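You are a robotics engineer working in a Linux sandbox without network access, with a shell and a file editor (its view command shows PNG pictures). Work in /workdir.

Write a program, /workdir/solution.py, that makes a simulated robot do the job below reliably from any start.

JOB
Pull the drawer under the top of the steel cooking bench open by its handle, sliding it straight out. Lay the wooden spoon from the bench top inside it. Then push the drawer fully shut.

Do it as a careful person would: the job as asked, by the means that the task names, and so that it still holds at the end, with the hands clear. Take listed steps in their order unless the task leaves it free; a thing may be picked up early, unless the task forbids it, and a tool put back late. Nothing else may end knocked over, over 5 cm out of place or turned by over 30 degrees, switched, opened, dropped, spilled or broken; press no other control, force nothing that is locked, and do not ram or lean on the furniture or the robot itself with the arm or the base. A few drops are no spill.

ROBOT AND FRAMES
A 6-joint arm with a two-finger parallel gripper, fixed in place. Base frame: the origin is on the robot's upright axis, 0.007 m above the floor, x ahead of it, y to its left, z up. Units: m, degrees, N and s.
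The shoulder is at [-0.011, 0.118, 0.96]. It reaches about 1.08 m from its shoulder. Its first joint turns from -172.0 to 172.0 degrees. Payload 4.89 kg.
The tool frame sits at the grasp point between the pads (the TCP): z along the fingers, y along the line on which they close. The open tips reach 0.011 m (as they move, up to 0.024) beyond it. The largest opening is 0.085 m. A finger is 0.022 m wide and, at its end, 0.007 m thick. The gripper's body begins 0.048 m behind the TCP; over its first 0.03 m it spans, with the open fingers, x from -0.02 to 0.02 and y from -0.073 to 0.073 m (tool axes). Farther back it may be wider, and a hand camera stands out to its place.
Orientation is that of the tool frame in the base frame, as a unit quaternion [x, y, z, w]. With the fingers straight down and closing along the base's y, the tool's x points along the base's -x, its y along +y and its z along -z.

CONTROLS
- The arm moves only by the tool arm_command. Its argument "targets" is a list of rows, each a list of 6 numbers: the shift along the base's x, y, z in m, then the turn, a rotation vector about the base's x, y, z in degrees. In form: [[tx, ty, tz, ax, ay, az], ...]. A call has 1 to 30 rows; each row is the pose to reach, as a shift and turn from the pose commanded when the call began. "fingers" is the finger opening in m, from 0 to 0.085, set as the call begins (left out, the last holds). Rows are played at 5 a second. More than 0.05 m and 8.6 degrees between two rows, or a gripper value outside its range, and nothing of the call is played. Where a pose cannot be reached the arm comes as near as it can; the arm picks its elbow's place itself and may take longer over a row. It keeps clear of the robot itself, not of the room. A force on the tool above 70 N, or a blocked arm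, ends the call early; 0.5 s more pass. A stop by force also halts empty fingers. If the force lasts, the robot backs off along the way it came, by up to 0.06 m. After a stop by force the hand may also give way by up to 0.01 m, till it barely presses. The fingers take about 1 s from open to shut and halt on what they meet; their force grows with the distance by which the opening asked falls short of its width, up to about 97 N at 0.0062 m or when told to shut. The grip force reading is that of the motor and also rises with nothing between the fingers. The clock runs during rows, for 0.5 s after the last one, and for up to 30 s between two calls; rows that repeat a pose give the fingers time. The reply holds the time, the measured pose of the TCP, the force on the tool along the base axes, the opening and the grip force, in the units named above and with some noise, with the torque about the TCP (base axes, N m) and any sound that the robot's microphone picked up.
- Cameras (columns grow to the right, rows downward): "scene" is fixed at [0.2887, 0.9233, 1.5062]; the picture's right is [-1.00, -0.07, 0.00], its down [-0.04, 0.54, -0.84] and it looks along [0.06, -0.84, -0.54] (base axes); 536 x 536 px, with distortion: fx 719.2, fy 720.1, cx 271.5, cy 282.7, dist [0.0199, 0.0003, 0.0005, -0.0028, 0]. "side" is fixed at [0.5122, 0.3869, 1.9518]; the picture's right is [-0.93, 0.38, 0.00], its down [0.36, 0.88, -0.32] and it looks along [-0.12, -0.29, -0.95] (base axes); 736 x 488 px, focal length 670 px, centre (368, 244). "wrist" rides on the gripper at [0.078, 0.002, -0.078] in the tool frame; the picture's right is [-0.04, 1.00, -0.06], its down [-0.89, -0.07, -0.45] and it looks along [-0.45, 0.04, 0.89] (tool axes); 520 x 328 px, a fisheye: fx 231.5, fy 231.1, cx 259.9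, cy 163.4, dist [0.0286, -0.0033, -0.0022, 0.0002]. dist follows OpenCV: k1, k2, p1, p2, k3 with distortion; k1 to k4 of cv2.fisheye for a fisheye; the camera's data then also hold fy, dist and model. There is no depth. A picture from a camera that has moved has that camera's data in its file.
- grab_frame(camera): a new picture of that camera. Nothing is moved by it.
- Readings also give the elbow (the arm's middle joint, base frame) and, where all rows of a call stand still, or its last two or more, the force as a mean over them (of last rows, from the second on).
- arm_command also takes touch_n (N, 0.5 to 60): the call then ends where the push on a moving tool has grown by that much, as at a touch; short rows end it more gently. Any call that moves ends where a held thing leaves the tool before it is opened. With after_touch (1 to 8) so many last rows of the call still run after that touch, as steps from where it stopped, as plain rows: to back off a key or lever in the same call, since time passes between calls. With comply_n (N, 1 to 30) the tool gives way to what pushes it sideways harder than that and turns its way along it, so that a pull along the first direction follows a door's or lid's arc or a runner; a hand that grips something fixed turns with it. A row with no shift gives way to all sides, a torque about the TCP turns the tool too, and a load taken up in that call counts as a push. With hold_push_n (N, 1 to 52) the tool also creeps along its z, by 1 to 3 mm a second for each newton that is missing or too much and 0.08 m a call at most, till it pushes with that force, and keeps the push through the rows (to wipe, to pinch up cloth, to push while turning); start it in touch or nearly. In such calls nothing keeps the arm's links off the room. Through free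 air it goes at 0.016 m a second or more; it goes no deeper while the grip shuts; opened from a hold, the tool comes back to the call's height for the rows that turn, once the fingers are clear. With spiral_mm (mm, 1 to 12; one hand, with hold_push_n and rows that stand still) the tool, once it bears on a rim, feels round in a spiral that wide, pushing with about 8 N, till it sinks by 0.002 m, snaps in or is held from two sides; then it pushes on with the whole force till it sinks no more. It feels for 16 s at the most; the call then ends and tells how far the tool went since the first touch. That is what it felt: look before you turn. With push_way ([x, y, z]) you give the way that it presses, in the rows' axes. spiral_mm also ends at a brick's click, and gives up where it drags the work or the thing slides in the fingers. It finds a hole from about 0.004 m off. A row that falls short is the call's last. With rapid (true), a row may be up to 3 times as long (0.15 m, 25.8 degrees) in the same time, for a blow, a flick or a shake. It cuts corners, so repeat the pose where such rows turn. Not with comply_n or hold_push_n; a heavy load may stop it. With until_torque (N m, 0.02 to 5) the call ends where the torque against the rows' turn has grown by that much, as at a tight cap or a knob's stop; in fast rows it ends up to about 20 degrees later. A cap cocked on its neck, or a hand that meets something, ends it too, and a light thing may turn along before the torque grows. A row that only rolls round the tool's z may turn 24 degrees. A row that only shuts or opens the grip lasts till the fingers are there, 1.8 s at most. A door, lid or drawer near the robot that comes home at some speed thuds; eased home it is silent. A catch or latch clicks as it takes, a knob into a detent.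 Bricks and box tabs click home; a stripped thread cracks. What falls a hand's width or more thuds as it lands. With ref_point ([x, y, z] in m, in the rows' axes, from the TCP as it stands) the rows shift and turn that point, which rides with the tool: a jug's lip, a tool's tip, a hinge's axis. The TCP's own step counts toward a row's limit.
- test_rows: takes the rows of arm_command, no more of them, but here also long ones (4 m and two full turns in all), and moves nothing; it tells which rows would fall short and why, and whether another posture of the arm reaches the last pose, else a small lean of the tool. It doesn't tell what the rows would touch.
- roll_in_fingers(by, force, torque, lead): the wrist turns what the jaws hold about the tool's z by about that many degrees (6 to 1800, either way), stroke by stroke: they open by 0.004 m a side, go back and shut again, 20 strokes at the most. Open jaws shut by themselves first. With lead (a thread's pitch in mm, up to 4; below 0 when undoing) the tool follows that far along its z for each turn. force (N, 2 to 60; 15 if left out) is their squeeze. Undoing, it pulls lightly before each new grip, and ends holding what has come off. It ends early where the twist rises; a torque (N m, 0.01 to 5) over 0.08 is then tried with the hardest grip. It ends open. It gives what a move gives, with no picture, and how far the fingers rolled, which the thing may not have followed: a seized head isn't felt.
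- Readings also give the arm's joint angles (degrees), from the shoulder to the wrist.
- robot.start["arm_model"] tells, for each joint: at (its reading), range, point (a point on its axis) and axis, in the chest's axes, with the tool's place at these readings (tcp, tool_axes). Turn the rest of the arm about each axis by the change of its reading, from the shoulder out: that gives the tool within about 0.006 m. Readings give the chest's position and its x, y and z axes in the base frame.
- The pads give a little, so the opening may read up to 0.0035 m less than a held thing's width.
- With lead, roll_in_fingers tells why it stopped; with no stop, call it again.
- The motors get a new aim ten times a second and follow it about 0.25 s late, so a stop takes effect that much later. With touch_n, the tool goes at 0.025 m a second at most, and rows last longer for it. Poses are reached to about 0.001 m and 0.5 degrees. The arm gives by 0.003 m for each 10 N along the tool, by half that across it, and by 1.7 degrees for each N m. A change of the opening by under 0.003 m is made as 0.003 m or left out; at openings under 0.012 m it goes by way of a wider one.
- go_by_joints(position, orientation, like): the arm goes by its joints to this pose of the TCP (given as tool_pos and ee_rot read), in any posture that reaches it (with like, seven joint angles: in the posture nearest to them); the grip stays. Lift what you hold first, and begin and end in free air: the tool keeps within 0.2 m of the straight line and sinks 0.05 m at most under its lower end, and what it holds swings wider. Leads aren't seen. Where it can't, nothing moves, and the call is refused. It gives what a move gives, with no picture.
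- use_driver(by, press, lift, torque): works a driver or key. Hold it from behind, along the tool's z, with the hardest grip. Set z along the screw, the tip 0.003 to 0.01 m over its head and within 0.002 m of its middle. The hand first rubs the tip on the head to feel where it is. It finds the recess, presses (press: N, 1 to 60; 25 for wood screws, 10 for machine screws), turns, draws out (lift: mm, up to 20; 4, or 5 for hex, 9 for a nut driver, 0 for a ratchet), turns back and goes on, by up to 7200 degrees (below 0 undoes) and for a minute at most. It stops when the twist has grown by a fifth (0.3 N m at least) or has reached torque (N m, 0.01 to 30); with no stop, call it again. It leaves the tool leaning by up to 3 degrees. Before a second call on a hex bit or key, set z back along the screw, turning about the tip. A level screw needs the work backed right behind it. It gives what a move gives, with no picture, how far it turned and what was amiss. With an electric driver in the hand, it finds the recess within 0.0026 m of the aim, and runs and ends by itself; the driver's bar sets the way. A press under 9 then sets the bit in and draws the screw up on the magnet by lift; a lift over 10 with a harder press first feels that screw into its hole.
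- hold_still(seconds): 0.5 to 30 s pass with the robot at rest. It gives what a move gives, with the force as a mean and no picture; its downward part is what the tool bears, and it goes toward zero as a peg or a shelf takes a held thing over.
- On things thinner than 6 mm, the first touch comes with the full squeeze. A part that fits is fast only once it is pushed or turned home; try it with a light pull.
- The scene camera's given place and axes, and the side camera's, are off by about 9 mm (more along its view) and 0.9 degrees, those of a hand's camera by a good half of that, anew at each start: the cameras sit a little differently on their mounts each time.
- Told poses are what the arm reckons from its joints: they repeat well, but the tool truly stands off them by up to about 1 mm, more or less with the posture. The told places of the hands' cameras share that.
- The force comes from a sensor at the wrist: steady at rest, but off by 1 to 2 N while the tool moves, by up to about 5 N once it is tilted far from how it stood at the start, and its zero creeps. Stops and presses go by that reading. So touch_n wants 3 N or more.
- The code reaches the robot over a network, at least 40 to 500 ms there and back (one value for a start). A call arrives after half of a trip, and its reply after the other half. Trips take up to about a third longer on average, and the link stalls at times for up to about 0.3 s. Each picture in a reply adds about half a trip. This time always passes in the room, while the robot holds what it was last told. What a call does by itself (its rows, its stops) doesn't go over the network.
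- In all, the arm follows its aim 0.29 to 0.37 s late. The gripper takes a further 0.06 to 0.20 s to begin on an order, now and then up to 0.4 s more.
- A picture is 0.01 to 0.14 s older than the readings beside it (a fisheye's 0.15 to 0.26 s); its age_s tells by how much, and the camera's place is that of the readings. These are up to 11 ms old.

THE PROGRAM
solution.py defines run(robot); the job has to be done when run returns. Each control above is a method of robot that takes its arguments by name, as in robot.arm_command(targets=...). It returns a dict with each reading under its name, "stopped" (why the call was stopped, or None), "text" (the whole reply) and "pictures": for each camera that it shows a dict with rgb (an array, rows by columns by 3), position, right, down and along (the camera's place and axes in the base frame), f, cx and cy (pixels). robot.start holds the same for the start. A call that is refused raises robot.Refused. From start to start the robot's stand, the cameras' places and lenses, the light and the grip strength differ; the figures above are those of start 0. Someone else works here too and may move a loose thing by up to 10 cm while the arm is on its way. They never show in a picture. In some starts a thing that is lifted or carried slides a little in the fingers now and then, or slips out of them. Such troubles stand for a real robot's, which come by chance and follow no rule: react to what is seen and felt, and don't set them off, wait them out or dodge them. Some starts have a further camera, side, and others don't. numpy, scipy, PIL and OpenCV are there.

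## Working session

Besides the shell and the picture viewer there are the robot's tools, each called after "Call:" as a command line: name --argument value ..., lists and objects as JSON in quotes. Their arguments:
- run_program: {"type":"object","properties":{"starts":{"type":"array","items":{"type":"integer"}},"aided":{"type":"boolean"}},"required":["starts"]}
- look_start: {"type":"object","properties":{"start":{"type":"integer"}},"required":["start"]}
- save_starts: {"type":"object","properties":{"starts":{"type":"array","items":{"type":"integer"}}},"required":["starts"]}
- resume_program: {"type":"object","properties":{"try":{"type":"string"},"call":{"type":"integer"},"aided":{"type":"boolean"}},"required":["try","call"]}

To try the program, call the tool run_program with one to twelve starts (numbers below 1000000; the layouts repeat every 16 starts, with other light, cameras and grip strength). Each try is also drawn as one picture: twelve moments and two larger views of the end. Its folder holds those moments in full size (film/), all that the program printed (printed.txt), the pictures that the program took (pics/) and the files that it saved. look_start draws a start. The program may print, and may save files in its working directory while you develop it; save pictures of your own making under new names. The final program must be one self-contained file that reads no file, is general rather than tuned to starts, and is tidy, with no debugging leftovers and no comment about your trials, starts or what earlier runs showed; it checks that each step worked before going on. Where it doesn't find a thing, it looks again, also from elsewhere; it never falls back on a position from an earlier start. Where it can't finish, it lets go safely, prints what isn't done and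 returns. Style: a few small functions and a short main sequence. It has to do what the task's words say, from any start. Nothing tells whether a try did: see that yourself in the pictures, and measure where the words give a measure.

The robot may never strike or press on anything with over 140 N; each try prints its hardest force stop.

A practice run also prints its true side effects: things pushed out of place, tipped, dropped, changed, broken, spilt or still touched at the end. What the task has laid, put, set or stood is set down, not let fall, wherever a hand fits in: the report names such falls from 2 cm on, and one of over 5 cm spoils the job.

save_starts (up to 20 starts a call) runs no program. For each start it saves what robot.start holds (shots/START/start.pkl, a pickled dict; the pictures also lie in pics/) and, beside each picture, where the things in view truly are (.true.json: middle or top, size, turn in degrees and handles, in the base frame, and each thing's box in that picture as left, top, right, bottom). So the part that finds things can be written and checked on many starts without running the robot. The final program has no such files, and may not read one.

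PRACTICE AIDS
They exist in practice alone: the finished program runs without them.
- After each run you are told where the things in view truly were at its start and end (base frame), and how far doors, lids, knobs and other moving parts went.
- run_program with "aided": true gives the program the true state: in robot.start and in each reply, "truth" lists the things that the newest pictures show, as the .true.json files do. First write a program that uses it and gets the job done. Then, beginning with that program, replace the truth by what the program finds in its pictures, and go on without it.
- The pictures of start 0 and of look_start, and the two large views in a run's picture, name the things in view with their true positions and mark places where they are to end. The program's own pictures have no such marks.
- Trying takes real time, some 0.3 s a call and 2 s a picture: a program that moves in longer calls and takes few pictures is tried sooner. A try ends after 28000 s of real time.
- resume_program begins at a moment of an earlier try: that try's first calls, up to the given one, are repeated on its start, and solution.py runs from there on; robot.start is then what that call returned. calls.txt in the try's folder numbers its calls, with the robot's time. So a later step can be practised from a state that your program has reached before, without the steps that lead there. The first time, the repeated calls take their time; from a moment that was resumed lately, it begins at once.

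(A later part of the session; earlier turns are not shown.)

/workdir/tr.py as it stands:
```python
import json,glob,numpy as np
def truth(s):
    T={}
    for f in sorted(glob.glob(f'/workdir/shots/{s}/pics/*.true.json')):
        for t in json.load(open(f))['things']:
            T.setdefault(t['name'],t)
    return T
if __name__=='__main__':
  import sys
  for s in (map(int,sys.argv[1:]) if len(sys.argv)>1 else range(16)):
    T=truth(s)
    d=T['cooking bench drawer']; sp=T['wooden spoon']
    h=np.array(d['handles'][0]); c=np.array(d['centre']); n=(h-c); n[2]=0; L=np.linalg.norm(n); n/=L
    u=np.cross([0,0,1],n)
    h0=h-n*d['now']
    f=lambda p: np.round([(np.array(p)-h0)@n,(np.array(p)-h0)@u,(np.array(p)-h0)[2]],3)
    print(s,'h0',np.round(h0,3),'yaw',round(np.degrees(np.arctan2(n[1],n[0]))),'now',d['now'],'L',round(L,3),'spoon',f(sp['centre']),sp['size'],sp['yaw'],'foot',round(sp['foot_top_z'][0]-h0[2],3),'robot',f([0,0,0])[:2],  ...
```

View /workdir/my/z.png

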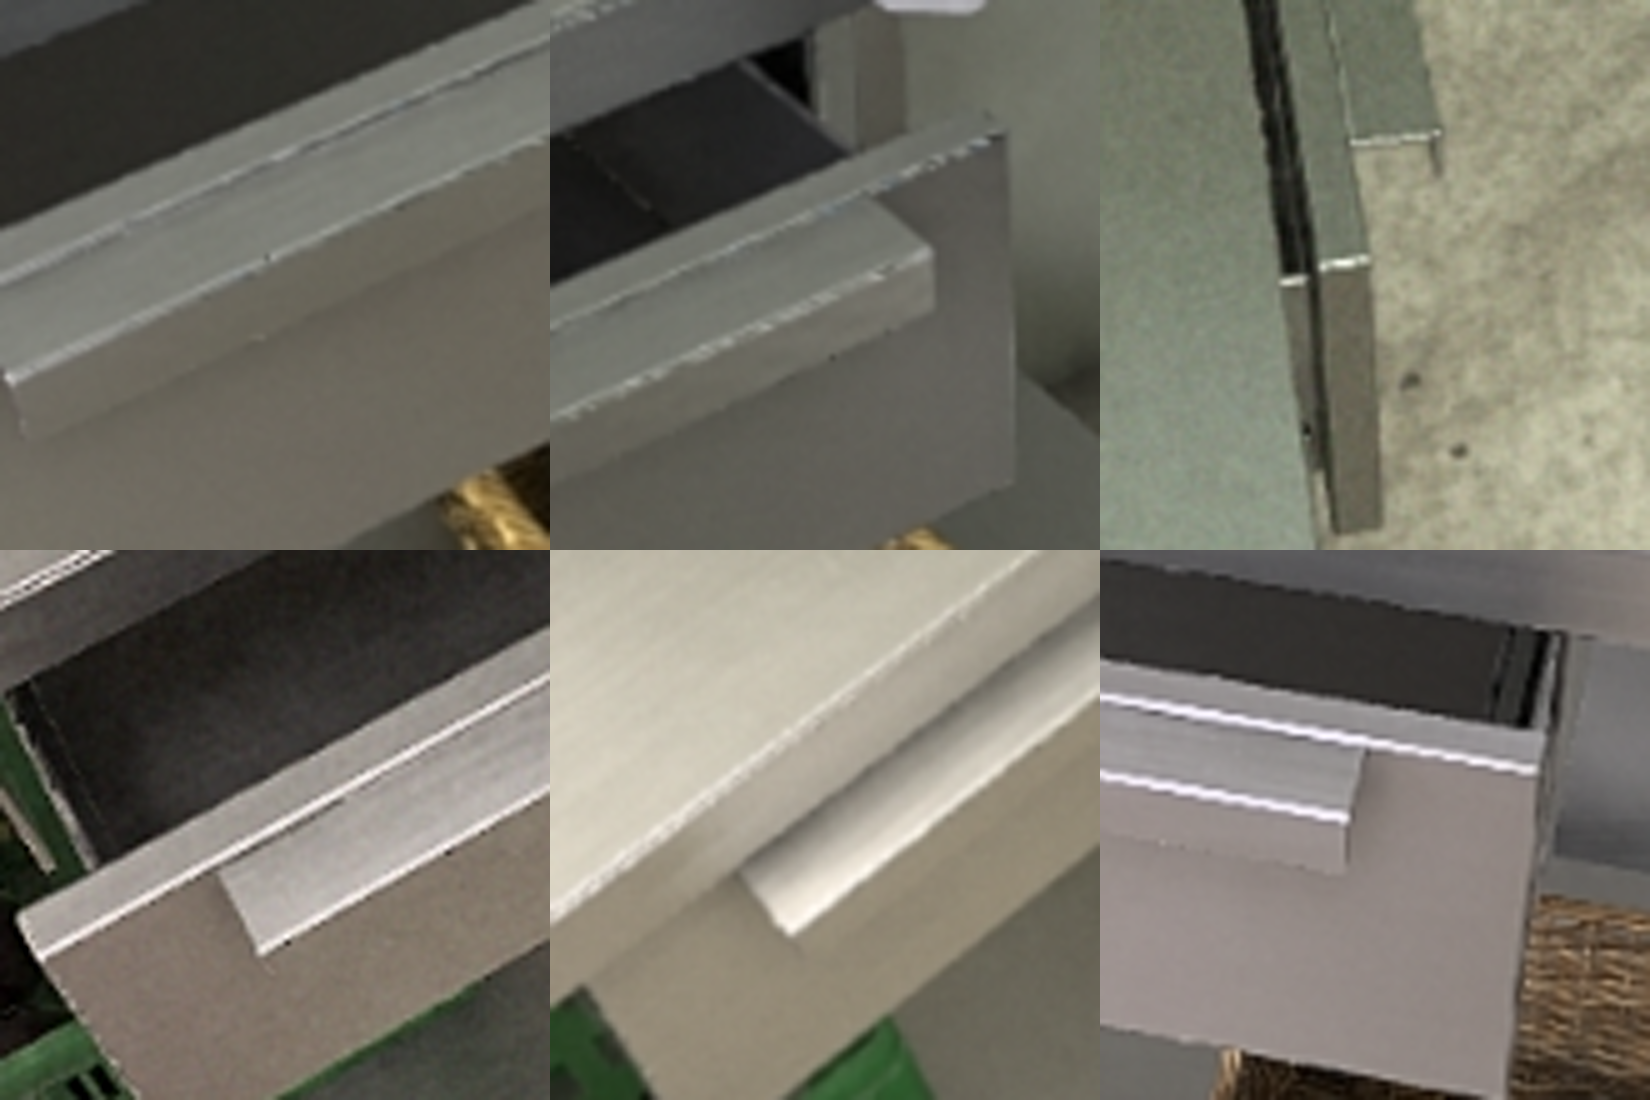

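```bash
cd /workdir; cat > kin.py <<'E'
import pickle,numpy as np
from scipy.spatial.transform import Rotation as Rot
from scipy.optimize import least_squares
from tr import truth
def load(s): return pickle.load(open(f'/workdir/shots/{s}/start.pkl','rb'))
def fk(d,q):
    m=d['arm_model']; R=np.eye(3); t=np.array(d['chest position'],float); pts=[]
    for at,p,a,qq in zip(m['at'],m['point'],m['axis'],q):
        p=np.array(p); pts.append(R@p+t)
        r=Rot.from_rotvec(np.radians(qq-at)*np.array(a)).as_matrix()
        t=t+R@(p-r@p); R=R@r
    return R@np.array(m['tcp'])+t, R@np.array(m['tool_axes']).T, np.array(pts)
def ik(d,p,R,q0):
    def f(q):
        P,Q,_=fk(d,q); return np.r_[(P-p)*5,Rot.from_matrix(Q@R.T).as_rotvec(),q[2]]
    r=least_squares(f,q0,x_scale=50,method='lm'); return r.x,np.abs(r.fun).max()
def frame(s):
    dr=truth(s)['cooking bench drawer']
    h=np.array(dr['handles'][0]); n=h-np.array(dr['centre']); n[2]=0; n/=np.linalg.norm(n)
    return h-n*dr['now'],n,np.cross([0,0,1],n),dr['now']
if __name__=='__main__':
  np.set_printoptions(suppress=True,linewidth=200,precision=2)
  for s in range(16):
    d=load(s); h0,n,u,now=frame(s)
    print(s,d['arm_model']['point'][0],d['chest position'],d['joint angles'])
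    for psi in (35,):
      ps=np.radians(psi); z=-n*np.cos(ps)-u*np.sin(ps); x=n*np.sin(ps)-u*np.cos(ps); R=np.c_[x,np.cross(z,x),z]
      q=np.array([np.degrees(np.arctan2(h0[1],h0[0])),20,0,110,40,-110,-90.])
      for op in (0,0.25,0.4):
        q,e=ik(d,h0+n*op,R,q); P,_,pts=fk(d,q)
        print('   ',psi,op,np.round(q),round(e,3),'w1',np.c_[n,u,[0,0,1]].T@(pts[4]-h0))
E
python3 kin.py
```

```text
0 [0.06, 0.0, 0.0] [-0.0, 0.0, 0.9601] [31.2, -10.6, 0.0, 97.9, 87.3, 90.0, 31.2]
    35 0 [   5.   34.    0.  137.   81. -110.  -90.] 0.0 w1 [0.09 0.21 0.1 ]
    35 0.25 [  50.   35.    0.  130.   75. -154.  -90.] 0.0 w1 [0.32 0.12 0.1 ]
    35 0.4 [  71.   41.    0.  114.   65. -175.  -90.] 0.0 w1 [0.49 0.08 0.1 ]
1 [0.06, 0.0, 0.0] [-0.0001, 0.0, 0.9598] [-14.4, -8.4, 0.0, 102.9, 94.7, 89.9, -14.3]
    35 0 [ -36.   40.    0.  113.   62. -114.  -90.] 0.0 w1 [0.09 0.2  0.1 ]
    35 0.25 [  -6.   40.    0.  112.   62. -145.  -90.] 0.0 w1 [0.32 0.14 0.1 ]
    35 0.4 [  12.   45.    0.  101.   56. -162.  -90.] 0.0 w1 [0.48 0.1  0.1 ]
2 [0.06, 0.0, 0.0] [0.0002, 0.0003, 0.9599] [-67.6, 8.1, 0.0, 85.2, 93.3, 90.0, -67.6]
    35 0 [ -39.   48.    0.   93.   51. -111.  -90.] 0.0 w1 [0.09 0.21 0.1 ]
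    35 0.25 [ -14.   45.    0.  100.   55. -136.  -90.] 0.0 w1 [0.32 0.16 0.1 ]
    35 0.4 [   2.   48.    0.   93.   51. -151.  -90.] 0.0 w1 [0.47 0.12 0.1 ]
3 [0.06, 0.0, 0.0] [-0.0001, 0.0001, 0.9599] [-68.7, -12.3, 0.0, 108.7, 96.5, 90.0, -68.8]
    35 0 [-54.  37.   0. 125.  72. -97. -90.] 0.0 w1 [0.11 0.23 0.1 ]
    35 0.25 [ -19.   35.    0.  132.   77. -133.  -90.] 0.0 w1 [0.32 0.17 0.1 ]
    35 0.4 [   5.   38.    0.  123.   71. -157.  -90.] 0.0 w1 [0.47 0.11 0.1 ]
4 [0.06, 0.0, 0.0] [-0.0001, -0.0001, 0.96] [-94.1, -8.0, 0.0, 99.5, 91.5, 90.0, -93.9]
    35 0 [ -42.   34.    0.  129.   72. -107.  -90.] 0.0 w1 [0.1  0.22 0.1 ]
    35 0.25 [  -4.   34.    0.  127.   71. -146.  -90.] 0.0 w1 [0.32 0.14 0.1 ]
    35 0.4 [  17.   39.    0.  115.   63. -167.  -90.] 0.0 w1 [0.48 0.09 0.1 ]
5 [0.06, 0.0, 0.0] [0.0001, 0.0001, 0.9599] [-30.5, 4.5, 0.0, 83.6, 88.2, 90.0, -30.5]
    35 0 [   9.   44.    0.  105.   59. -111.  -90.] 0.0 w1 [0.09 0.21 0.1 ]
    35 0.25 [  37.   42.    0.  108.   61. -139.  -90.] 0.0 w1 [0.32 0.15 0.1 ]
    35 0.4 [  54.   46.    0.  100.   56. -156.  -90.] 0.0 w1 [0.47 0.11 0.1 ]
6 [0.06, 0.0, 0.0] [0.0, -0.0001, 0.9599] [-2.0, -16.7, 0.0, 99.5, 82.7, 90.0, -2.0]
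    35 0 [  10.   45.    0.  101.   56. -115.  -90.] 0.0 w1 [0.09 0.2  0.1 ]
    35 0.25 [  37.   45.    0.  103.   57. -142.  -90.] 0.0 w1 [0.32 0.15 0.1 ]
    35 0.4 [  53.   49.    0.   93.   52. -158.  -90.] 0.0 w1 [0.47 0.11 0.1 ]
7 [0.06, 0.0, 0.0] [-0.0001, -0.0001, 0.96] [-5.4, -1.1, 0.0, 89.2, 88.1, 90.0, -5.4]
    35 0 [-42.  47.   0.  97.  54. -63. -90.] 0.0 w1 [0.18 0.26 0.1 ]
    35 0.25 [-36.  33.   0. 135.  78. -69. -90.] 0.0 w1 [0.42 0.26 0.1 ]
    35 0.4 [-24.  31.   0. 152.  94. -80. -90.] 0.0 w1 [0.54 0.25 0.1 ]
8 [0.06, 0.0, 0.0] [-0.0, -0.0001, 0.9599] [15.6, 9.5, 0.0, 80.1, 89.7, 90.0, 15.6]
    35 0 [  61.   41.    0.  108.   59. -109.  -90.] 0.0 w1 [0.1  0.21 0.1 ]
    35 0.25 [  89.   39.    0.  112.   62. -138.  -90.] 0.0 w1 [0.32 0.15 0.1 ]
    35 0.4 [ 108.   43.    0.  104.   57. -156.  -90.] 0.0 w1 [0.47 0.12 0.1 ]
9 [0.06, 0.0, 0.0] [-0.0002, 0.0001, 0.96] [-17.6, -7.5, 0.0, 88.4, 81.0, 90.0, -17.6]
    35 0 [   3.   40.    0.  114.   64. -104.  -90.] 0.0 w1 [0.1  0.22 0.1 ]
    35 0.25 [  34.   38.    0.  120.   68. -135.  -90.] 0.0 w1 [0.32 0.16 0.1 ]
    35 0.4 [  54.   41.    0.  112.   63. -155.  -90.] 0.0 w1 [0.47 0.12 0.1 ]
10 [0.06, 0.0, 0.0] [0.0001, -0.0, 0.96] [-101.6, -5.0, 0.0, 96.3, 91.4, 90.0, -101.6]
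    35 0 [-88.  35.   0. 127.  72. -98. -90.] 0.0 w1 [0.11 0.23 0.1 ]
    35 0.25 [ -51.   33.    0.  132.   76. -135.  -90.] 0.0 w1 [0.32 0.16 0.1 ]
    35 0.4 [ -27.   36.    0.  123.   69. -159.  -90.] 0.0 w1 [0.47 0.11 0.1 ]
11 [0.06, 0.0, 0.0] [-0.0001, -0.0001, 0.96] [-50.4, 0.6, 0.0, 81.7, 82.2, 90.0, -50.4]
    35 0 [ -41.   45.    0.  103.   58. -110.  -90.] 0.0 w1 [0.09 0.21 0.1 ]
    35 0.25 [ -14.   43.    0.  108.   61. -137.  -90.] 0.0 w1 [0.32 0.16 0.1 ]
    35 0.4 [   4.   46.    0.  101.   57. -154.  -90.] 0.0 w1 [0.47 0.12 0.1 ]
12 [0.06, 0.0, 0.0] [0.0, 0.0001, 0.9601] [43.7, -5.8, 0.0, 91.2, 85.5, 90.0, 43.7]
    35 0 [  17.   38.    0.  118.   66. -120.  -90.] 0.0 w1 [0.08 0.19 0.1 ]
    35 0.25 [  50.   41.    0.  111.   62. -153.  -90.] 0.0 w1 [0.32 0.12 0.1 ]
    35 0.4 [  66.   47.    0.   97.   53. -169.  -90.] 0.0 w1 [0.48 0.09 0.1 ]
13 [0.06, 0.0, 0.0] [-0.0001, 0.0001, 0.9599] [-51.3, 1.7, 0.0, 82.1, 83.8, 90.0, -51.2]
    35 0 [   3.   46.    0.   99.   55. -106.  -90.] 0.0 w1 [0.1  0.22 0.1 ]
    35 0.25 [  29.   42.    0.  109.   61. -132.  -90.] 0.0 w1 [0.32 0.17 0.1 ]
    35 0.4 [  46.   44.    0.  104.   58. -149.  -90.] 0.0 w1 [0.47 0.13 0.1 ]
14 [0.06, 0.0, 0.0] [0.0002, 0.0001, 0.9598] [-58.0, -2.5, 0.0, 93.3, 90.8, 90.0, -58.0]
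    35 0 [ -38.   44.    0.  104.   58. -113.  -90.] 0.0 w1 [0.09 0.21 0.1 ]
    35 0.25 [ -11.   44.    0.  106.   60. -141.  -90.] 0.0 w1 [0.32 0.15 0.1 ]
    35 0.4 [   6.   47.    0.   97.   54. -158.  -90.] 0.0 w1 [0.47 0.11 0.1 ]
15 [0.06, 0.0, 0.0] [-0.0002, -0.0, 0.9599] [-45.2, 6.1, 0.0, 88.0, 94.2, 90.1, -45.2]
    35 0 [-44.  36.   0. 122.  68. -94. -90.] 0.0 w1 [0.12 0.24 0.1 ]
    35 0.25 [ -11.   32.    0.  132.   75. -127.  -90.] 0.0 w1 [0.33 0.18 0.1 ]
    35 0.4 [  13.   34.    0.  126.   70. -151.  -90.] 0.0 w1 [0.47 0.12 0.1 ]
```

Call:
save_starts --starts '[16,17,18,19,20,21,22,23,24,25,26,27,28,29,30,31,39,55,40,32]'

```text
shots/16: start.pkl, pics/000_scene.true.json, pics/000_wrist.true.json, pics/000_side.true.json
shots/17: start.pkl, pics/000_scene.true.json, pics/000_wrist.true.json, pics/000_side.true.json
shots/18: start.pkl, pics/000_scene.true.json, pics/000_wrist.true.json, pics/000_side.true.json
shots/19: start.pkl, pics/000_scene.true.json, pics/000_wrist.true.json, pics/000_side.true.json
shots/20: start.pkl, pics/000_scene.true.json, pics/000_wrist.true.json, pics/000_side.true.json
shots/21: start.pkl, pics/000_scene.true.json, pics/000_wrist.true.json, pics/000_side.true.json
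shots/22: start.pkl, pics/000_scene.true.json, pics/000_wrist.true.json, pics/000_side.true.json
shots/23: start.pkl, pics/000_scene.true.json, pics/000_wrist.true.json, pics/000_side.true.json
shots/24: start.pkl, pics/000_scene.true.json, pics/000_wrist.true.json, pics/000_side.true.json
shots/25: start.pkl, pics/000_scene.true.json, pics/000_wrist.true.json, pics/000_side.true.json
shots/26: start.pkl, pics/000_scene.true.json, pics/000_wrist.true.json, pics/000_side.true.json
shots/27: start.pkl, pics/000_scene.true.json, pics/000_wrist.true.json, pics/000_side.true.json
shots/28: start.pkl, pics/000_scene.true.json, pics/000_wrist.true.json, pics/000_side.true.json
shots/29: start.pkl, pics/000_scene.true.json, pics/000_wrist.true.json, pics/000_side.true.json
shots/30: start.pkl, pics/000_scene.true.json, pics/000_wrist.true.json, pics/000_side.true.json
shots/31: start.pkl, pics/000_scene.true.json, pics/000_wrist.true.json, pics/000_side.true.json
shots/39: start.pkl, pics/000_scene.true.json, pics/000_wrist.true.json, pics/000_side.true.json
shots/55: start.pkl, pics/000_scene.true.json, pics/000_wrist.true.json, pics/000_side.true.json
shots/40: start.pkl, pics/000_scene.true.json, pics/000_wrist.true.json, pics/000_side.true.json
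shots/32: start.pkl, pics/000_scene.true.json, pics/000_wrist.true.json, pics/000_side.true.json
```

```bash
cd /workdir; python3 tr.py 16 17 18 19 20 21 22 23 24 25 26 27 28 29 30 31 32 39 55 40; python3 -c "
from kin import *
for s in (0,16,32,7,23,39,55):
    d=load(s); p=d['pictures']['scene']; print(s,d['tool_pos'],p['position'],p['along'],p['f'])
"
```

```text
16 h0 [0.577 0.103 0.827] yaw 131 now 0.086 L 0.188 spoon [-0.175  0.081  0.075] [0.299, 0.048, 0.016] -49.0 foot 0.065 robot [0.3   0.504] 10
17 h0 [ 0.624 -0.373  0.839] yaw 85 now 0.0 L 0.189 spoon [-0.176  0.081  0.075] [0.299, 0.048, 0.016] -96.0 foot 0.065 robot [0.312 0.657] 2
18 h0 [ 0.707 -0.456  0.838] yaw 85 now 0.0928 L 0.189 spoon [-0.176  0.08   0.075] [0.299, 0.048, 0.016] -94.0 foot 0.065 robot [0.398 0.741] 3
19 h0 [ 0.503 -0.442  0.826] yaw 83 now 0.0 L 0.188 spoon [-0.176  0.081  0.075] [0.299, 0.048, 0.016] -97.0 foot 0.065 robot [0.38  0.551] 4
20 h0 [ 0.537 -0.347  0.84 ] yaw 85 now 0.0 L 0.189 spoon [-0.176  0.081  0.074] [0.299, 0.048, 0.016] -95.0 foot 0.064 robot [0.303 0.563] 2
21 h0 [0.769 0.158 0.831] yaw 133 now 0.0576 L 0.189 spoon [-0.176  0.08   0.075] [0.299, 0.048, 0.016] -47.0 foot 0.065 robot [0.405 0.672] 4
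22 h0 [0.784 0.166 0.833] yaw 131 now 0.0734 L 0.189 spoon [-0.176  0.08   0.075] [0.299, 0.048, 0.016] -49.0 foot 0.065 robot [0.385 0.703] 2
23 h0 [ 0.786 -0.326  0.832] yaw 130 now 0.0394 L 0.189 spoon [-0.176  0.08   0.074] [0.299, 0.048, 0.016] -50.0 foot 0.064 robot [0.757 0.389] 2
24 h0 [0.359 0.646 0.844] yaw -173 now 0.0 L 0.188 spoon [-0.176  0.08   0.074] [0.299, 0.048, 0.016] 7.0 foot 0.064 robot [0.432 0.6  ] 3
25 h0 [0.734 0.108 0.833] yaw 133 now 0.0363 L 0.189 spoon [-0.177  0.079  0.074] [0.299, 0.048, 0.016] -46.0 foot 0.064 robot [0.427 0.607] 3
26 h0 [ 0.184 -0.603  0.835] yaw 49 now 0.0 L 0.189 spoon [-0.175  0.081  0.075] [0.299, 0.048, 0.016] -131.0 foot 0.065 robot [0.337 0.533] 4
27 h0 [ 0.653 -0.442  0.828] yaw 85 now 0.0958 L 0.189 spoon [-0.176  0.08   0.074] [0.299, 0.048, 0.016] -96.0 foot 0.064 robot [0.378 0.692] 8
28 h0 [0.661 0.199 0.838] yaw 132 now 0.0706 L 0.188 spoon [-0.175  0.081  0.074] [0.299, 0.048, 0.016] -48.0 foot 0.064 robot [0.295 0.624] 2
29 h0 [0.817 0.108 0.832] yaw 132 now 0.0 L 0.188 spoon [-0.175  0.081  0.074] [0.299, 0.048, 0.016] -48.0 foot 0.064 robot [0.469 0.678] 2
30 h0 [ 0.655 -0.418  0.83 ] yaw 84 now 0.0693 L 0.189 spoon [-0.177  0.08   0.074] [0.299, 0.048, 0.016] -96.0 foot 0.064 robot [0.343 0.698] 8
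31 h0 [ 0.602 -0.36   0.841] yaw 97 now 0.0485 L 0.188 spoon [-0.175  0.081  0.075] [0.299, 0.048, 0.016] -83.0 foot 0.065 robot [0.431 0.553] 5
32 h0 [0.577 0.103 0.827] yaw 131 now 0.086 L 0.188 spoon [-0.175  0.081  0.075] [0.299, 0.048, 0.016] -49.0 foot 0.065 robot [0.3   0.504] 2
39 h0 [ 0.786 -0.326  0.832] yaw 130 now 0.0394 L 0.189 spoon [-0.176  0.08   0.074] [0.299, 0.048, 0.016] -50.0 foot 0.064 robot [0.757 0.389] 2
55 h0 [ 0.786 -0.326  0.832] yaw 130 now 0.0394 L 0.189 spoon [-0.176  0.08   0.074] [0.299, 0.048, 0.016] -50.0 foot 0.064 robot [0.757 0.389] 2
40 h0 [0.359 0.646 0.844] yaw -173 now 0.0 L 0.188 spoon [-0.176  0.08   0.074] [0.299, 0.048, 0.016] 7.0 foot 0.064 robot [0.432 0.6  ] 2
0 [0.3445, 0.3286, 1.1544] [0.2887 0.9233 1.5062] [ 0.0554 -0.8369 -0.5445] 719.2
16 [0.4851, -0.2807, 1.1865] [0.1487 0.7718 1.6302] [ 0.2154 -0.7209 -0.6587] 625.9
32 [0.4957, 0.0849, 1.1619] [0.0415 0.7003 1.6202] [ 0.3544 -0.6264 -0.6943] 728.5
7 [0.554, 0.0875, 1.156] [1.4877 0.1992 1.5961] [-0.7259 -0.425  -0.5407] 551.3
23 [0.4177, -0.2946, 1.1606] [0.5717 0.9089 1.6762] [ 0.0033 -0.8721 -0.4893] 752.7
39 [0.564, 0.0201, 1.108] [1.4609 0.6612 1.7578] [-0.5665 -0.6352 -0.5249] 704.0
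55 [0.2222, -0.4001, 1.1057] [0.6333 0.3611 1.8079] [-0.0616 -0.6344 -0.7705] 667.3
```

```bash
cd /workdir; cat > base.py <<'E'
import pickle
import numpy as np
import cv2
from scipy.optimize import least_squares
from scipy.spatial.transform import Rotation as Rot
UP = np.array([0.0, 0.0, 1.0])
np.set_printoptions(suppress=True,linewidth=200,precision=4)

def unit(v):
    return np.asarray(v, float) / np.linalg.norm(v)

def axes(z, x):
    z = unit(z); x = unit(x - (x @ z) * z)
    return np.column_stack([x, np.cross(z, x), z])

class Arm:
    def __init__(self, robot):
        self.robot = robot
        self.model = robot.start["arm_model"]
        self.chest = np.array(robot.start["chest position"], float)
        self.note(robot.start)
        self.aim, self.aim_rot = self.pos, self.rot
        self.k=0
    def note(self, reply):
        self.last = reply
        self.pos = np.array(reply["tool_pos"], float)
        self.rot = Rot.from_quat(reply["ee_rot"]).as_matrix()
        self.force = np.array(reply["contact_force"], float)
        self.joints = np.array(reply["joint angles"], float)
        self.gap = reply["finger_gap"]
        return reply
    def move(self, pos=None, rot=None, step=0.04, turn=8.0, hold=0, **opts):
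        pos = self.aim if pos is None else np.asarray(pos, float)
        rot = self.aim_rot if rot is None else rot
        whole = np.r_[pos - self.aim, Rot.from_matrix(rot @ self.aim_rot.T).as_rotvec(degrees=True)]
        count = int(max(1, np.ceil(np.linalg.norm(whole[:3]) / step), np.ceil(np.linalg.norm(whole[3:]) / turn)))
        left = count
        while left:
            k = min(left, 30 - hold); left -= k
            rows = [(whole * (i + 1) / count).tolist() for i in range(k)]
            rows += [rows[-1]] * (0 if left else hold)
            r=self.note(self.robot.arm_command(targets=rows, **opts))
            if r["stopped"]:
                self.aim, self.aim_rot = self.pos, self.rot
                return r
        self.aim, self.aim_rot = pos, rot
        return r
    def fk(self, q):
        m = self.model; R = np.eye(3); t = self.chest
        for at, p, a, qq in zip(m['at'], m['point'], m['axis'], q):
            p = np.array(p); r = Rot.from_rotvec(np.radians(qq - at) * np.array(a)).as_matrix()
            t = t + R @ (p - r @ p); R = R @ r
        return R @ np.array(m['tcp']) + t, R @ np.array(m['tool_axes']).T
    def ik(self, p, R, q0):
        def f(q):
            P, Q = self.fk(q); return np.r_[(P - p) * 5, Rot.from_matrix(Q @ R.T).as_rotvec(), q[2]]
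        return least_squares(f, q0, x_scale=50, method='lm').x
    def jump(self,p,R,like):
        r=self.note(self.robot.go_by_joints(position=list(p),orientation=Rot.from_matrix(R).as_quat().tolist(),like=list(like)))
        self.aim,self.aim_rot=p,R
        return r
    def snap(self,name,cam='wrist'):
        r=self.robot.grab_frame(camera=cam)
        pickle.dump(r['pictures'][cam],open(f'{name}.pkl','wb'))
        return r
E
cat base.py > solution.py; cat >> solution.py <<'E'
def run(robot):
    a=Arm(robot)
    T=robot.start['truth']; print(T)
    T={t['name']:t for t in (T['things'] if isinstance(T,dict) else T)}
    dr=T['cooking bench drawer']; h=np.array(dr['handles'][0]); n=h-np.array(dr['centre']); n[2]=0; n=unit(n); u=np.cross(UP,n)
    B=np.c_[n,u,UP]; h0=h-n*dr['now']
    def say(t,r): print(t,B.T@(a.pos-h0),'F',B.T@a.force,'gap',a.gap,a.joints,r['stopped'])
    R=axes(-UP,n)
    r=a.move(h0+n*0.05+UP*0.33,R); say('above',r); print(r['text'],r['pictures'].keys(),r.keys()); print(a.snap('v0')['text'])
    R=axes(-UP+n*0.3,n)
    r=a.move(h0+n*0.05+UP*0.33,R); say('above',r); a.snap('v1')
    R=axes(-UP-n*0.3,n)
    r=a.move(h0+n*0.25+UP*0.2,R); say('front',r); a.snap('v2')
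    ps=np.radians(35); R=axes(-n*np.cos(ps)-u*np.sin(ps),n*np.sin(ps)-u*np.cos(ps))
    p=h0+n*0.2+UP*0.2
    q=a.ik(p,R,[np.degrees(np.arctan2(p[1],p[0])),20,0,110,40,-110,-90.]); print(q)
    try:
        r=a.jump(p,R,q); say('flip',r); print(r['text'])
    except robot.Refused as e:
        print('refused',e); return
    r=a.move(h+n*0.12+UP*0.0); say('pre',r); a.snap('v3')
    r=a.move(h+n*0.05+u*0.33); say('pre',r); a.snap('v4')
    r=a.move(h+n*0.05,fingers=0.06); say('pre',r); a.snap('v5')
    r=a.move(h-n*0.004,touch_n=5); say('in',r); a.snap('v6')
    r=a.move(fingers=0.0,hold=5); say('grip',r); a.snap('v7')
    for i in range(5):
        r=a.move(a.aim+n*0.05,step=0.01); say('pull',r); print(r['wrist_torque'])
    a.snap('v8')
    r=a.move(fingers=0.06,hold=4); say('open',r)
    r=a.move(a.aim+n*0.05); say('back',r)
    r=a.move(a.aim+UP*0.2); say('up',r)
    p=h0+n*0.2+UP*0.3; R=axes(-UP,n)
    q=a.ik(p,R,[np.degrees(np.arctan2(p[1],p[0])),0,0,90,90,90,90.]); print(q)
    r=a.jump(p,R,q); say('flip',r); a.snap('v9')
    r=a.move(h0+n*0.15-UP*0.05,fingers=0.0); say('in',r)
    r=a.move(h0+n*0.15-UP*0.16,touch_n=5); say('floor',r); print(r['text']); a.snap('v10')
    r=a.move(hold=2); say('still',r)
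    r=a.move(h0+n*0.15+UP*0.15); say('up',r)
    r=a.move(h0-n*0.1+UP*0.12-u*0.05); say('over',r)
    r=a.move(h0-n*0.1+UP*0.06-u*0.05,touch_n=5); say('top',r)
    r=a.move(a.aim+UP*0.1); say('up',r)
E
```

```text
(no output)
```

Call:
run_program --starts '[0,1]' --aided true

```text
start 0: the program ran to its end; ended at 75 s after 36 calls; force stops 2, the hardest at 372 N; side effects: none; picture: runs/003_start0/film.png
truly, at the start (base frame, m): cooking bench drawer middle [0.644, 0.026, 0.754], slid to 0.086 (shut 0.0, open 0.495); wooden spoon middle [0.631, -0.083, 0.902], turned -49.0 degrees
truly, at the end (base frame, m): cooking bench drawer middle [0.644, 0.026, 0.754], slid to 0.086 (shut 0.0, open 0.495); wooden spoon middle [0.631, -0.083, 0.902], turned -49.0 degrees; right hot plate heat dial middle [0.921, 0.11, 0.937], turned to 210.0 degrees (shut 210.0, open 0.0); dish cloth middle [0.658, -0.298, 0.894], its own corners [[0.677, -0.078, 0.894], [0.446, -0.272, 0.895], [0.638, -0.508, 0.894], [0.869, -0.312, 0.894]], 100% lying open; hot plate middle [1.1, 0.079, 0.936], turned -139.0 degrees
truly, parts that move: cooking bench drawer slides from 0 (shut) to 495 (open) mm: 86 at the start, 86 to 86 on the way, 86 at the end; right hot plate heat dial turns from 210 (shut) to 0 (open) degrees: 210 at the start, 210 to 210 on the way, 210 at the end
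ll [ 0.369  -0.1743  0.0003] F [ 2.2671  0.0208 -0.4   ] gap 0.0 [  59.4   49.6    0.    92.2   51.6 -163.5  -89.9] None
[0.0, -0.02, -0.07]
open [ 0.1486 -0.1983 -0.2569] F [-107.5867  -12.2509 -123.3   ] gap 0.0256 [  40.3   91.6    0.    44.1    3.3 -171.8  -68.2] stopped in row 1: the force on the tool passed its limit at 372 N (the readings are from after the stop); the commanded pose is now the measured one
back [ 0.1264 -0.1855 -0.2781] F [3.5717 0.6105 1.    ] gap 0.016 [  37.8   86.5    0.    57.8   20.8 -164.8  -78.2] stopped in row 2: the force on the tool passed its limit at 103 N (the readings are from after the stop); the commanded pose is now the measured one
up [ 0.1265 -0.1851 -0.0768] F [ 1.5969  0.469  -0.8   ] gap 0.016 [  37.8   63.6    0.    72.    10.2 -164.5  -76.1] None
[16.4891 -6.6279  0.     98.574  91.9351 89.9994 65.5958]
flip [0.1998 0.     0.2996] F [ 0.0202 -0.2821 -0.8   ] gap 0.0164 [16.3 -6.6  0.  98.6 91.9 89.8 65.7] None
in [ 0.1501  0.0002 -0.0498] F [-0.3928 -0.4535 -0.6   ] gap 0.0 [ 10.7  21.1   0.  128.2 149.1  89.8  60. ] None
floor [ 0.1491 -0.0011 -0.1569] F [0.1863 0.3678 0.1   ] gap 0.0 [ 10.6  38.4   0.  128.5 167.1  89.8  60. ] None
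time_s: 63.1
tool_pos: [0.4805, 0.2164, 0.6701]
ee_rot: [0.417, 0.909, 0.003, 0.0]
contact_force: [-0.4, -0.1, 0.1]
wrist_torque: [0.0, -0.07, 0.01]
finger_gap: 0.0
gripper_force: 72.4
joint angles: [10.6, 38.4, 0.0, 128.5, 167.1, 89.8, 60.0]
elbow: [0.3179, 0.056, 1.2929]
joints allow a turn about the tool's z of: [110.0, -230.0]
the forearm leant on something, up to 53 N
chest position: [-0.0008, -0.0002, 0.96]
chest axes: [[1.0, 0.0, 0.0009], [0.0, 1.0, 0.0002], [-0.0009, -0.0002, 1.0]]
hardest press of base, trunk or arm so far: 52 N
stops so far: 2, the hardest at 372 N
still [ 0.149  -0.0013 -0.1568] F [ 0.1762  0.5089 -0.1   ] gap 0.0 [ 10.6  38.4   0.  128.5 167.1  89.8  60. ] None
up [0.1503 0.     0.1506] F [-0.4333  0.1107 -1.4   ] gap 0.0 [ 10.7  -0.5   0.  115.4 114.9  89.8  60. ] None
over [-0.1004 -0.0499  0.1197] F [ 0.6499 -0.1661 -0.5   ] gap 0.0 [ -6.9  21.3   0.   93.8 115.1  90.   42.4] None
top [-0.1003 -0.0499  0.0897] F [ 0.0506 -0.7053  0.8   ] gap 0.0 [ -6.9  23.2   0.   96.2 119.4  90.1  42.4] stopped in row 2: the force on the tool changed by as much as was asked; the commanded pose now lies on the row's line, as far along as the tool got
up [-0.0999 -0.0498  0.1899] F [-0.3827 -0.5946 -1.3   ] gap 0.0 [ -6.8  17.9   0.   87.7 105.7  90.1  42.4] None

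start 1: the program ran to its end; ended at 67 s after 36 calls; force stops 0; side effects: none; picture: runs/003_start1/film.png
truly, at the start (base frame, m): cooking bench drawer middle [0.606, -0.561, 0.766], slid to 0.0 (shut 0.0, open 0.495); wooden spoon middle [0.527, -0.541, 0.914], turned -96.0 degrees
truly, at the end (base frame, m): cooking bench drawer middle [0.63, -0.319, 0.766], slid to 0.2429 (shut 0.0, open 0.495); wooden spoon middle [0.527, -0.541, 0.914], turned -96.0 degrees; cooking bench drawer inside top [0.617, -0.447, 0.724], turned 174.0 degrees; right hot plate heat dial middle [0.867, -0.618, 0.949], turned to 210.0 degrees (shut 210.0, open 0.0); dish cloth middle [0.39, -0.709, 0.906], its own corners [[0.562, -0.571, 0.906], [0.262, -0.537, 0.907], [0.224, -0.839, 0.906], [0.525, -0.871, 0.906]], 100% lying open; hot plate middle [0.967, -0.77, 0.948], turned 174.0 degrees
truly, parts that move: cooking bench drawer slides from 0 (shut) to 495 (open) mm: 0 at the start, 0 to 242.9 on the way, 242.9 at the end; right hot plate heat dial turns from 210 (shut) to 0 (open) degrees: 210 at the start, 210 to 210 on the way, 210 at the end
] F [-8.0917 -0.4734 15.5   ] gap 0.024 [ -10.6   43.7    0.   102.5   56.9 -140.6  -90.7] None
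[-0.8, -0.03, -0.67]
pull [ 0.2551 -0.062   0.0048] F [-6.4609 -0.7191 21.2   ] gap 0.024 [  -5.1   44.5    0.   100.6   55.9 -146.1  -90.8] None
[-0.9, 0.46, -0.68]
open [ 0.2556 -0.062   0.0048] F [ 1.005  -0.0042  1.4   ] gap 0.0605 [  -5.1   44.5    0.   100.7   56.  -146.   -90.9] None
back [ 0.3094 -0.0614  0.0004] F [0.6587 0.4649 2.4   ] gap 0.0605 [   0.6   46.     0.    97.8   53.9 -151.3  -90. ] None
up [ 0.3086 -0.0618  0.201 ] F [1.2464 0.6216 1.8   ] gap 0.0605 [   0.5   27.8    0.    92.2   29.8 -151.1  -89.8] None
[-29.3194  13.8378   0.      74.9237  88.7616  90.0036  66.1491]
flip [0.1998 0.0005 0.3   ] F [ 0.915  -0.1133 -0.6   ] gap 0.0605 [-29.4  13.7   0.   75.1  88.9  89.8  66. ] None
in [ 0.1499 -0.0004 -0.0498] F [0.5973 0.0572 0.3   ] gap 0.0 [-33.6  33.5   0.  102.8 136.3  90.   61.7] None
floor [ 0.1503 -0.0002 -0.0669] F [-1.1236  0.1938  0.    ] gap 0.0 [-33.7  35.2   0.  103.1 138.3  89.7  61.6] stopped in row 1: the force on the tool changed by as much as was asked; the commanded pose now lies on the row's line, as far along as the tool got
time_s: 56.5
tool_pos: [0.6385, -0.2234, 0.7721]
ee_rot: [0.739, 0.674, 0.002, -0.001]
contact_force: [-0.3, -1.1, 0.0]
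wrist_torque: [0.2, -0.02, 0.01]
finger_gap: 0.0
gripper_force: 76.7
joint angles: [-33.7, 35.2, 0.0, 103.1, 138.3, 89.7, 61.6]
elbow: [0.268, -0.1301, 1.3069]
joints allow a turn about the tool's z of: [110.0, -230.0]
chest position: [-0.0002, 0.0, 0.9598]
chest axes: [[1.0, 0.0, 0.0001], [0.0, 1.0, 0.0], [-0.0001, 0.0, 1.0]]
stopped in row 1: the force on the tool changed by as much as was asked; the commanded pose now lies on the row's line, as far along as the tool got
still [ 0.1504 -0.0004 -0.0667] F [-0.6968 -0.0667  0.1   ] gap 0.0 [-33.6  35.2   0.  103.2 138.4  89.8  61.7] None
up [0.1502 0.0011 0.1504] F [ 0.3982  0.0381 -0.5   ] gap 0.0 [-33.7  18.5   0.   91.2 109.8  90.   61.7] None
over [-0.1005 -0.0497  0.1197] F [-0.4935  0.9573 -0.3   ] gap 0.0 [-48.4  40.3   0.   61.9 102.2  89.9  46.9] None
top [-0.1    -0.0494  0.0905] F [-0.3791 -0.2372  0.6   ] gap 0.0 [-48.4  41.3   0.   64.6 106.   90.   47. ] stopped in row 2: the force on the tool changed by as much as was asked; the commanded pose now lies on the row's line, as far along as the tool got
up [-0.0999 -0.0495  0.1905] F [-0.8768 -0.2849 -0.6   ] gap 0.0 [-48.4  38.7   0.   54.3  93.1  90.   47. ] None
```

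```bash
cd /workdir; ls runs/003_start0 runs/003_start0/pics; cat runs/003_start0/printed.txt | cut -c1-260 | head -62; cat runs/003_start0/calls.txt | cut -c1-200 | sed -n 15,27p; grep -E '^(pre|in|grip|pull|\[)' runs/003_start1/printed.txt | cut -c1-200
```

```text
runs/003_start0:
calls.txt
film
film.png
pics
printed.txt
solution.py
v0.pkl
v1.pkl
v10.pkl
v2.pkl
v3.pkl
v4.pkl
v5.pkl
v6.pkl
v7.pkl
v8.pkl
v9.pkl

runs/003_start0/pics:
000_scene.json
000_scene.png
000_side.json
000_side.png
000_wrist.json
000_wrist.png
002_wrist.json
002_wrist.png
004_wrist.json
004_wrist.png
007_wrist.json
007_wrist.png
011_wrist.json
011_wrist.png
013_wrist.json
013_wrist.png
016_wrist.json
016_wrist.png
019_wrist.json
019_wrist.png
021_wrist.json
021_wrist.png
029_wrist.json
029_wrist.png
036_wrist.json
036_wrist.png
040_wrist.json
040_wrist.png
[{'name': 'cooking bench drawer', 'centre': [0.644, 0.026, 0.754], 'handles': [[0.521, 0.168, 0.827]], 'moves': 'slides', 'axis': [-0.65, 0.76, 0.0], 'now': 0.086, 'shut_open': [0.0, 0.495]}, {'name': 'wooden spoon', 'centre': [0.631, -0.083, 0.902], 'size': [
above [ 0.05   -0.0002  0.3297] F [ 0.1714 -0.4131 -0.8   ] gap 0.0851 [ 0.7 -0.7  0.  88.6 87.8 89.9 49.8] None
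time_s: 2.4
tool_pos: [0.5447, 0.1409, 1.1567]
ee_rot: [0.416, 0.91, 0.001, -0.002]
contact_force: [0.2, 0.4, -0.8]
wrist_torque: [-0.07, 0.04, 0.0]
finger_gap: 0.0851
gripper_force: 0.1
joint angles: [0.7, -0.7, 0.0, 88.6, 87.8, 89.9, 49.8]
elbow: [0.0551, 0.007, 1.3849]
joints allow a turn about the tool's z of: [120.0, -220.0]
chest position: [-0.0, 0.0, 0.9601]
chest axes: [[1.0, -0.0001, 0.0], [0.0001, 1.0, 0.0], [0.0, 0.0, 1.0]] dict_keys([]) dict_keys(['stopped', 'text', 'time_s', 'tool_pos', 'ee_rot', 'contact_force', 'wrist_torque', 'finger_gap', 'gripper_force', 'joint angles', 'elbow', "joints allow a turn abo
taken
above [0.0504 0.0006 0.3304] F [-0.8666  0.2214 -0.4   ] gap 0.0851 [-5.   4.3  0.  81.9 73.8 78.4 42.7] None
front [0.2501 0.0002 0.1998] F [ 0.5291 -0.4583 -0.6   ] gap 0.0851 [ 31.4  -3.7   0.  113.1 112.3 106.5  80.3] None
[  41.4841    3.4057    0.      127.6322   41.0278 -145.5924  -89.9977]
flip [0.1998 0.0001 0.1998] F [ 2.126   0.0106 -0.1   ] gap 0.0851 [  41.4    3.3    0.   127.9   41.6 -145.4  -90.4] None
time_s: 13.8
tool_pos: [0.4464, 0.2539, 1.0268]
ee_rot: [0.556, 0.435, 0.436, 0.559]
contact_force: [-1.4, 1.6, -0.1]
wrist_torque: [0.02, 0.03, -0.05]
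finger_gap: 0.0851
gripper_force: 0.1
joint angles: [41.4, 3.3, 0.0, 127.9, 41.6, -145.4, -90.4]
elbow: [0.074, 0.0221, 1.3839]
chest position: [-0.0, 0.0, 0.9601]
chest axes: [[1.0, 0.0, 0.0], [0.0, 1.0, 0.0], [0.0, 0.0, 1.0]]
pre [ 0.2059  0.     -0.0001] F [ 2.7206 -0.3721 -0.6   ] gap 0.0851 [  42.5   34.5    0.   133.4   78.  -146.6  -90.1] None
pre [0.1732 0.1558 0.    ] F [ 2.2016 -0.0548 -0.7   ] gap 0.0851 [  32.2   35.4    0.   159.5  104.7 -136.2  -90. ] None
pre [ 0.1736 -0.1746  0.0007] F [ 2.7908  0.6255 -0.8   ] gap 0.0605 [  38.3   43.7    0.   106.4   60.1 -142.5  -90.1] None
in [ 0.1189 -0.1744  0.0002] F [ 3.6021  0.1874 -0.8   ] gap 0.0605 [  31.8   43.     0.   108.2   61.1 -135.9  -90.1] None
grip [ 0.1191 -0.1744  0.0001] F [ 3.7431  0.1975 -0.8   ] gap 0.0 [  31.8   43.     0.   108.2   61.1 -135.9  -90.1] None
pull [ 0.1692 -0.1743  0.0002] F [ 2.1814  0.2273 -0.7   ] gap 0.0 [  37.7   43.6    0.   106.7   60.2 -141.8  -90. ] None
[0.0, -0.07, -0.01]
pull [ 0.2196 -0.1742  0.0001] F [ 2.8212  0.2023 -0.6   ] gap 0.0 [  43.5   44.5    0.   104.3   58.7 -147.6  -90. ] None
[0.0, -0.05, -0.08]
pull [ 0.2691 -0.1741  0.0005] F [ 2.4534  0.3886 -0.7   ] gap 0.0 [  49.1   45.8    0.   101.2   56.9 -153.2  -90. ] None
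[0.01, -0.05, -0.03]
pull [ 0.3194 -0.1745  0.0002] F [ 2.6045  0.2576 -1.    ] gap 0.0 [  54.4   47.5    0.    97.    54.4 -158.5  -90. ] None
[-0.01, -0.11, -0.06]
pull [ 0.369  -0.1743  0.0003] F [ 2.2671  0.0208 -0.4   ] gap 0.0 [  59.4   49.6    0.    92.2   51.6 -163.5  -89.9] None
[0.0, -0.02, -0.07]
open [ 0.1486 -0.1983 -0.2569] F [-107.5867  -12.2509 -123.3   ] gap 0.0256 [  40.3   91.6    0.    44.1    3.3 -171.8  -68.2] stopped in row 1: the force on the tool passed its limit at 372 N (the readings are from after the stop); the commanded pose is now t
back [ 0.1264 -0.1855 -0.2781] F [3.5717 0.6105 1.    ] gap 0.016 [  37.8   86.5    0.    57.8   20.8 -164.8  -78.2] stopped in row 2: the force on the tool passed its limit at 103 N (the readings are from after the stop); the commanded pose is now the measure
up [ 0.1265 -0.1851 -0.0768] F [ 1.5969  0.469  -0.8   ] gap 0.016 [  37.8   63.6    0.    72.    10.2 -164.5  -76.1] None
[16.4891 -6.6279  0.     98.574  91.9351 89.9994 65.5958]
flip [0.1998 0.     0.2996] F [ 0.0202 -0.2821 -0.8   ] gap 0.0164 [16.3 -6.6  0.  98.6 91.9 89.8 65.7] None
in [ 0.1501  0.0002 -0.0498] F [-0.3928 -0.4535 -0.6   ] gap 0.0 [ 10.7  21.1   0.  128.2 149.1  89.8  60. ] None
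floor [ 0.1491 -0.0011 -0.1569] F [0.1863 0.3678 0.1   ] gap 0.0 [ 10.6  38.4   0.  128.5 167.1  89.8  60. ] None
time_s: 63.1
tool_pos: [0.4805, 0.2164, 0.6701]
ee_rot: [0.417, 0.909, 0.003, 0.0]
contact_force: [-0.4, -0.1, 0.1]
wrist_torque: [0.0, -0.07, 0.01]
finger_gap: 0.0
gripper_force: 72.4
joint angles: [10.6, 38.4, 0.0, 128.5, 167.1, 89.8, 60.0]
elbow: [0.3179, 0.056, 1.2929]
joints allow a turn about the tool's z of: [110.0, -230.0]
15 25.8 s grab_frame
16 28.9 s arm_command
17 29.2 s grab_frame
18 31.5 s arm_command
19 33.6 s arm_command
20 35.8 s arm_command
21 37.9 s arm_command
22 40.2 s arm_command
23 40.5 s grab_frame
24 43.2 s arm_command
25 46.0 s arm_command
26 48.1 s arm_command
27 54.5 s go_by_joints
[{'name': 'cooking bench drawer', 'centre': [0.606, -0.561, 0.766], 'handles': [[0.624, -0.373, 0.839]], 'moves': 'slides', 'axis': [0.1, 1.0, 0.0], 'now': 0.0, 'shut_open': [0.0, 0.495]}, {'name': 'w
gripper_force: 0.0
[ -12.2068   17.236     0.      108.1193   35.3466 -138.2587  -89.9954]
gripper_force: 0.1
pre [0.12   0.0001 0.0001] F [ 1.1331 -0.2933  2.2   ] gap 0.0852 [ -22.4   38.9    0.   115.3   64.4 -128.1  -90.2] None
pre [ 0.0631  0.269  -0.0001] F [1.1755 0.3135 2.5   ] gap 0.0852 [-64.9  31.2   0.  159.9 101.1 -85.5 -90.1] None
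pre [ 0.0632 -0.0616 -0.0002] F [0.8578 0.484  2.5   ] gap 0.0605 [ -26.5   43.6    0.   103.6   57.3 -124.1  -90.2] None
in [ 0.0088 -0.0612 -0.0003] F [1.7442 0.6693 1.8   ] gap 0.0605 [ -32.1   44.2    0.   102.1   56.4 -118.3  -90.1] None
grip [ 0.0092 -0.061   0.0046] F [ 5.7281  6.2745 16.8   ] gap 0.024 [ -32.1   43.9    0.   102.3   56.8 -118.4  -90.7] None
pull [ 0.0544 -0.0613  0.0047] F [-7.9128  1.8543 17.6   ] gap 0.024 [ -27.1   43.4    0.   103.2   57.3 -124.   -90.6] None
[-0.68, 0.52, -0.57]
pull [ 0.1051 -0.0618  0.0046] F [-7.0359  2.1392 18.3   ] gap 0.024 [ -21.7   43.1    0.   103.9   57.7 -129.5  -90.7] None
[-0.85, 0.45, -0.56]
pull [ 0.1553 -0.0619  0.0047] F [-7.9975  0.6407 14.7   ] gap 0.024 [ -16.2   43.2    0.   103.7   57.6 -134.9  -90.7] None
[1.37, 0.53, -0.09]
pull [ 0.2049 -0.0619  0.0047] F [-8.0917 -0.4734 15.5   ] gap 0.024 [ -10.6   43.7    0.   102.5   56.9 -140.6  -90.7] None
[-0.8, -0.03, -0.67]
pull [ 0.2551 -0.062   0.0048] F [-6.4609 -0.7191 21.2   ] gap 0.024 [  -5.1   44.5    0.   100.6   55.9 -146.1  -90.8] None
[-0.9, 0.46, -0.68]
[-29.3194  13.8378   0.      74.9237  88.7616  90.0036  66.1491]
in [ 0.1499 -0.0004 -0.0498] F [0.5973 0.0572 0.3   ] gap 0.0 [-33.6  33.5   0.  102.8 136.3  90.   61.7] None
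gripper_force: 76.7
```

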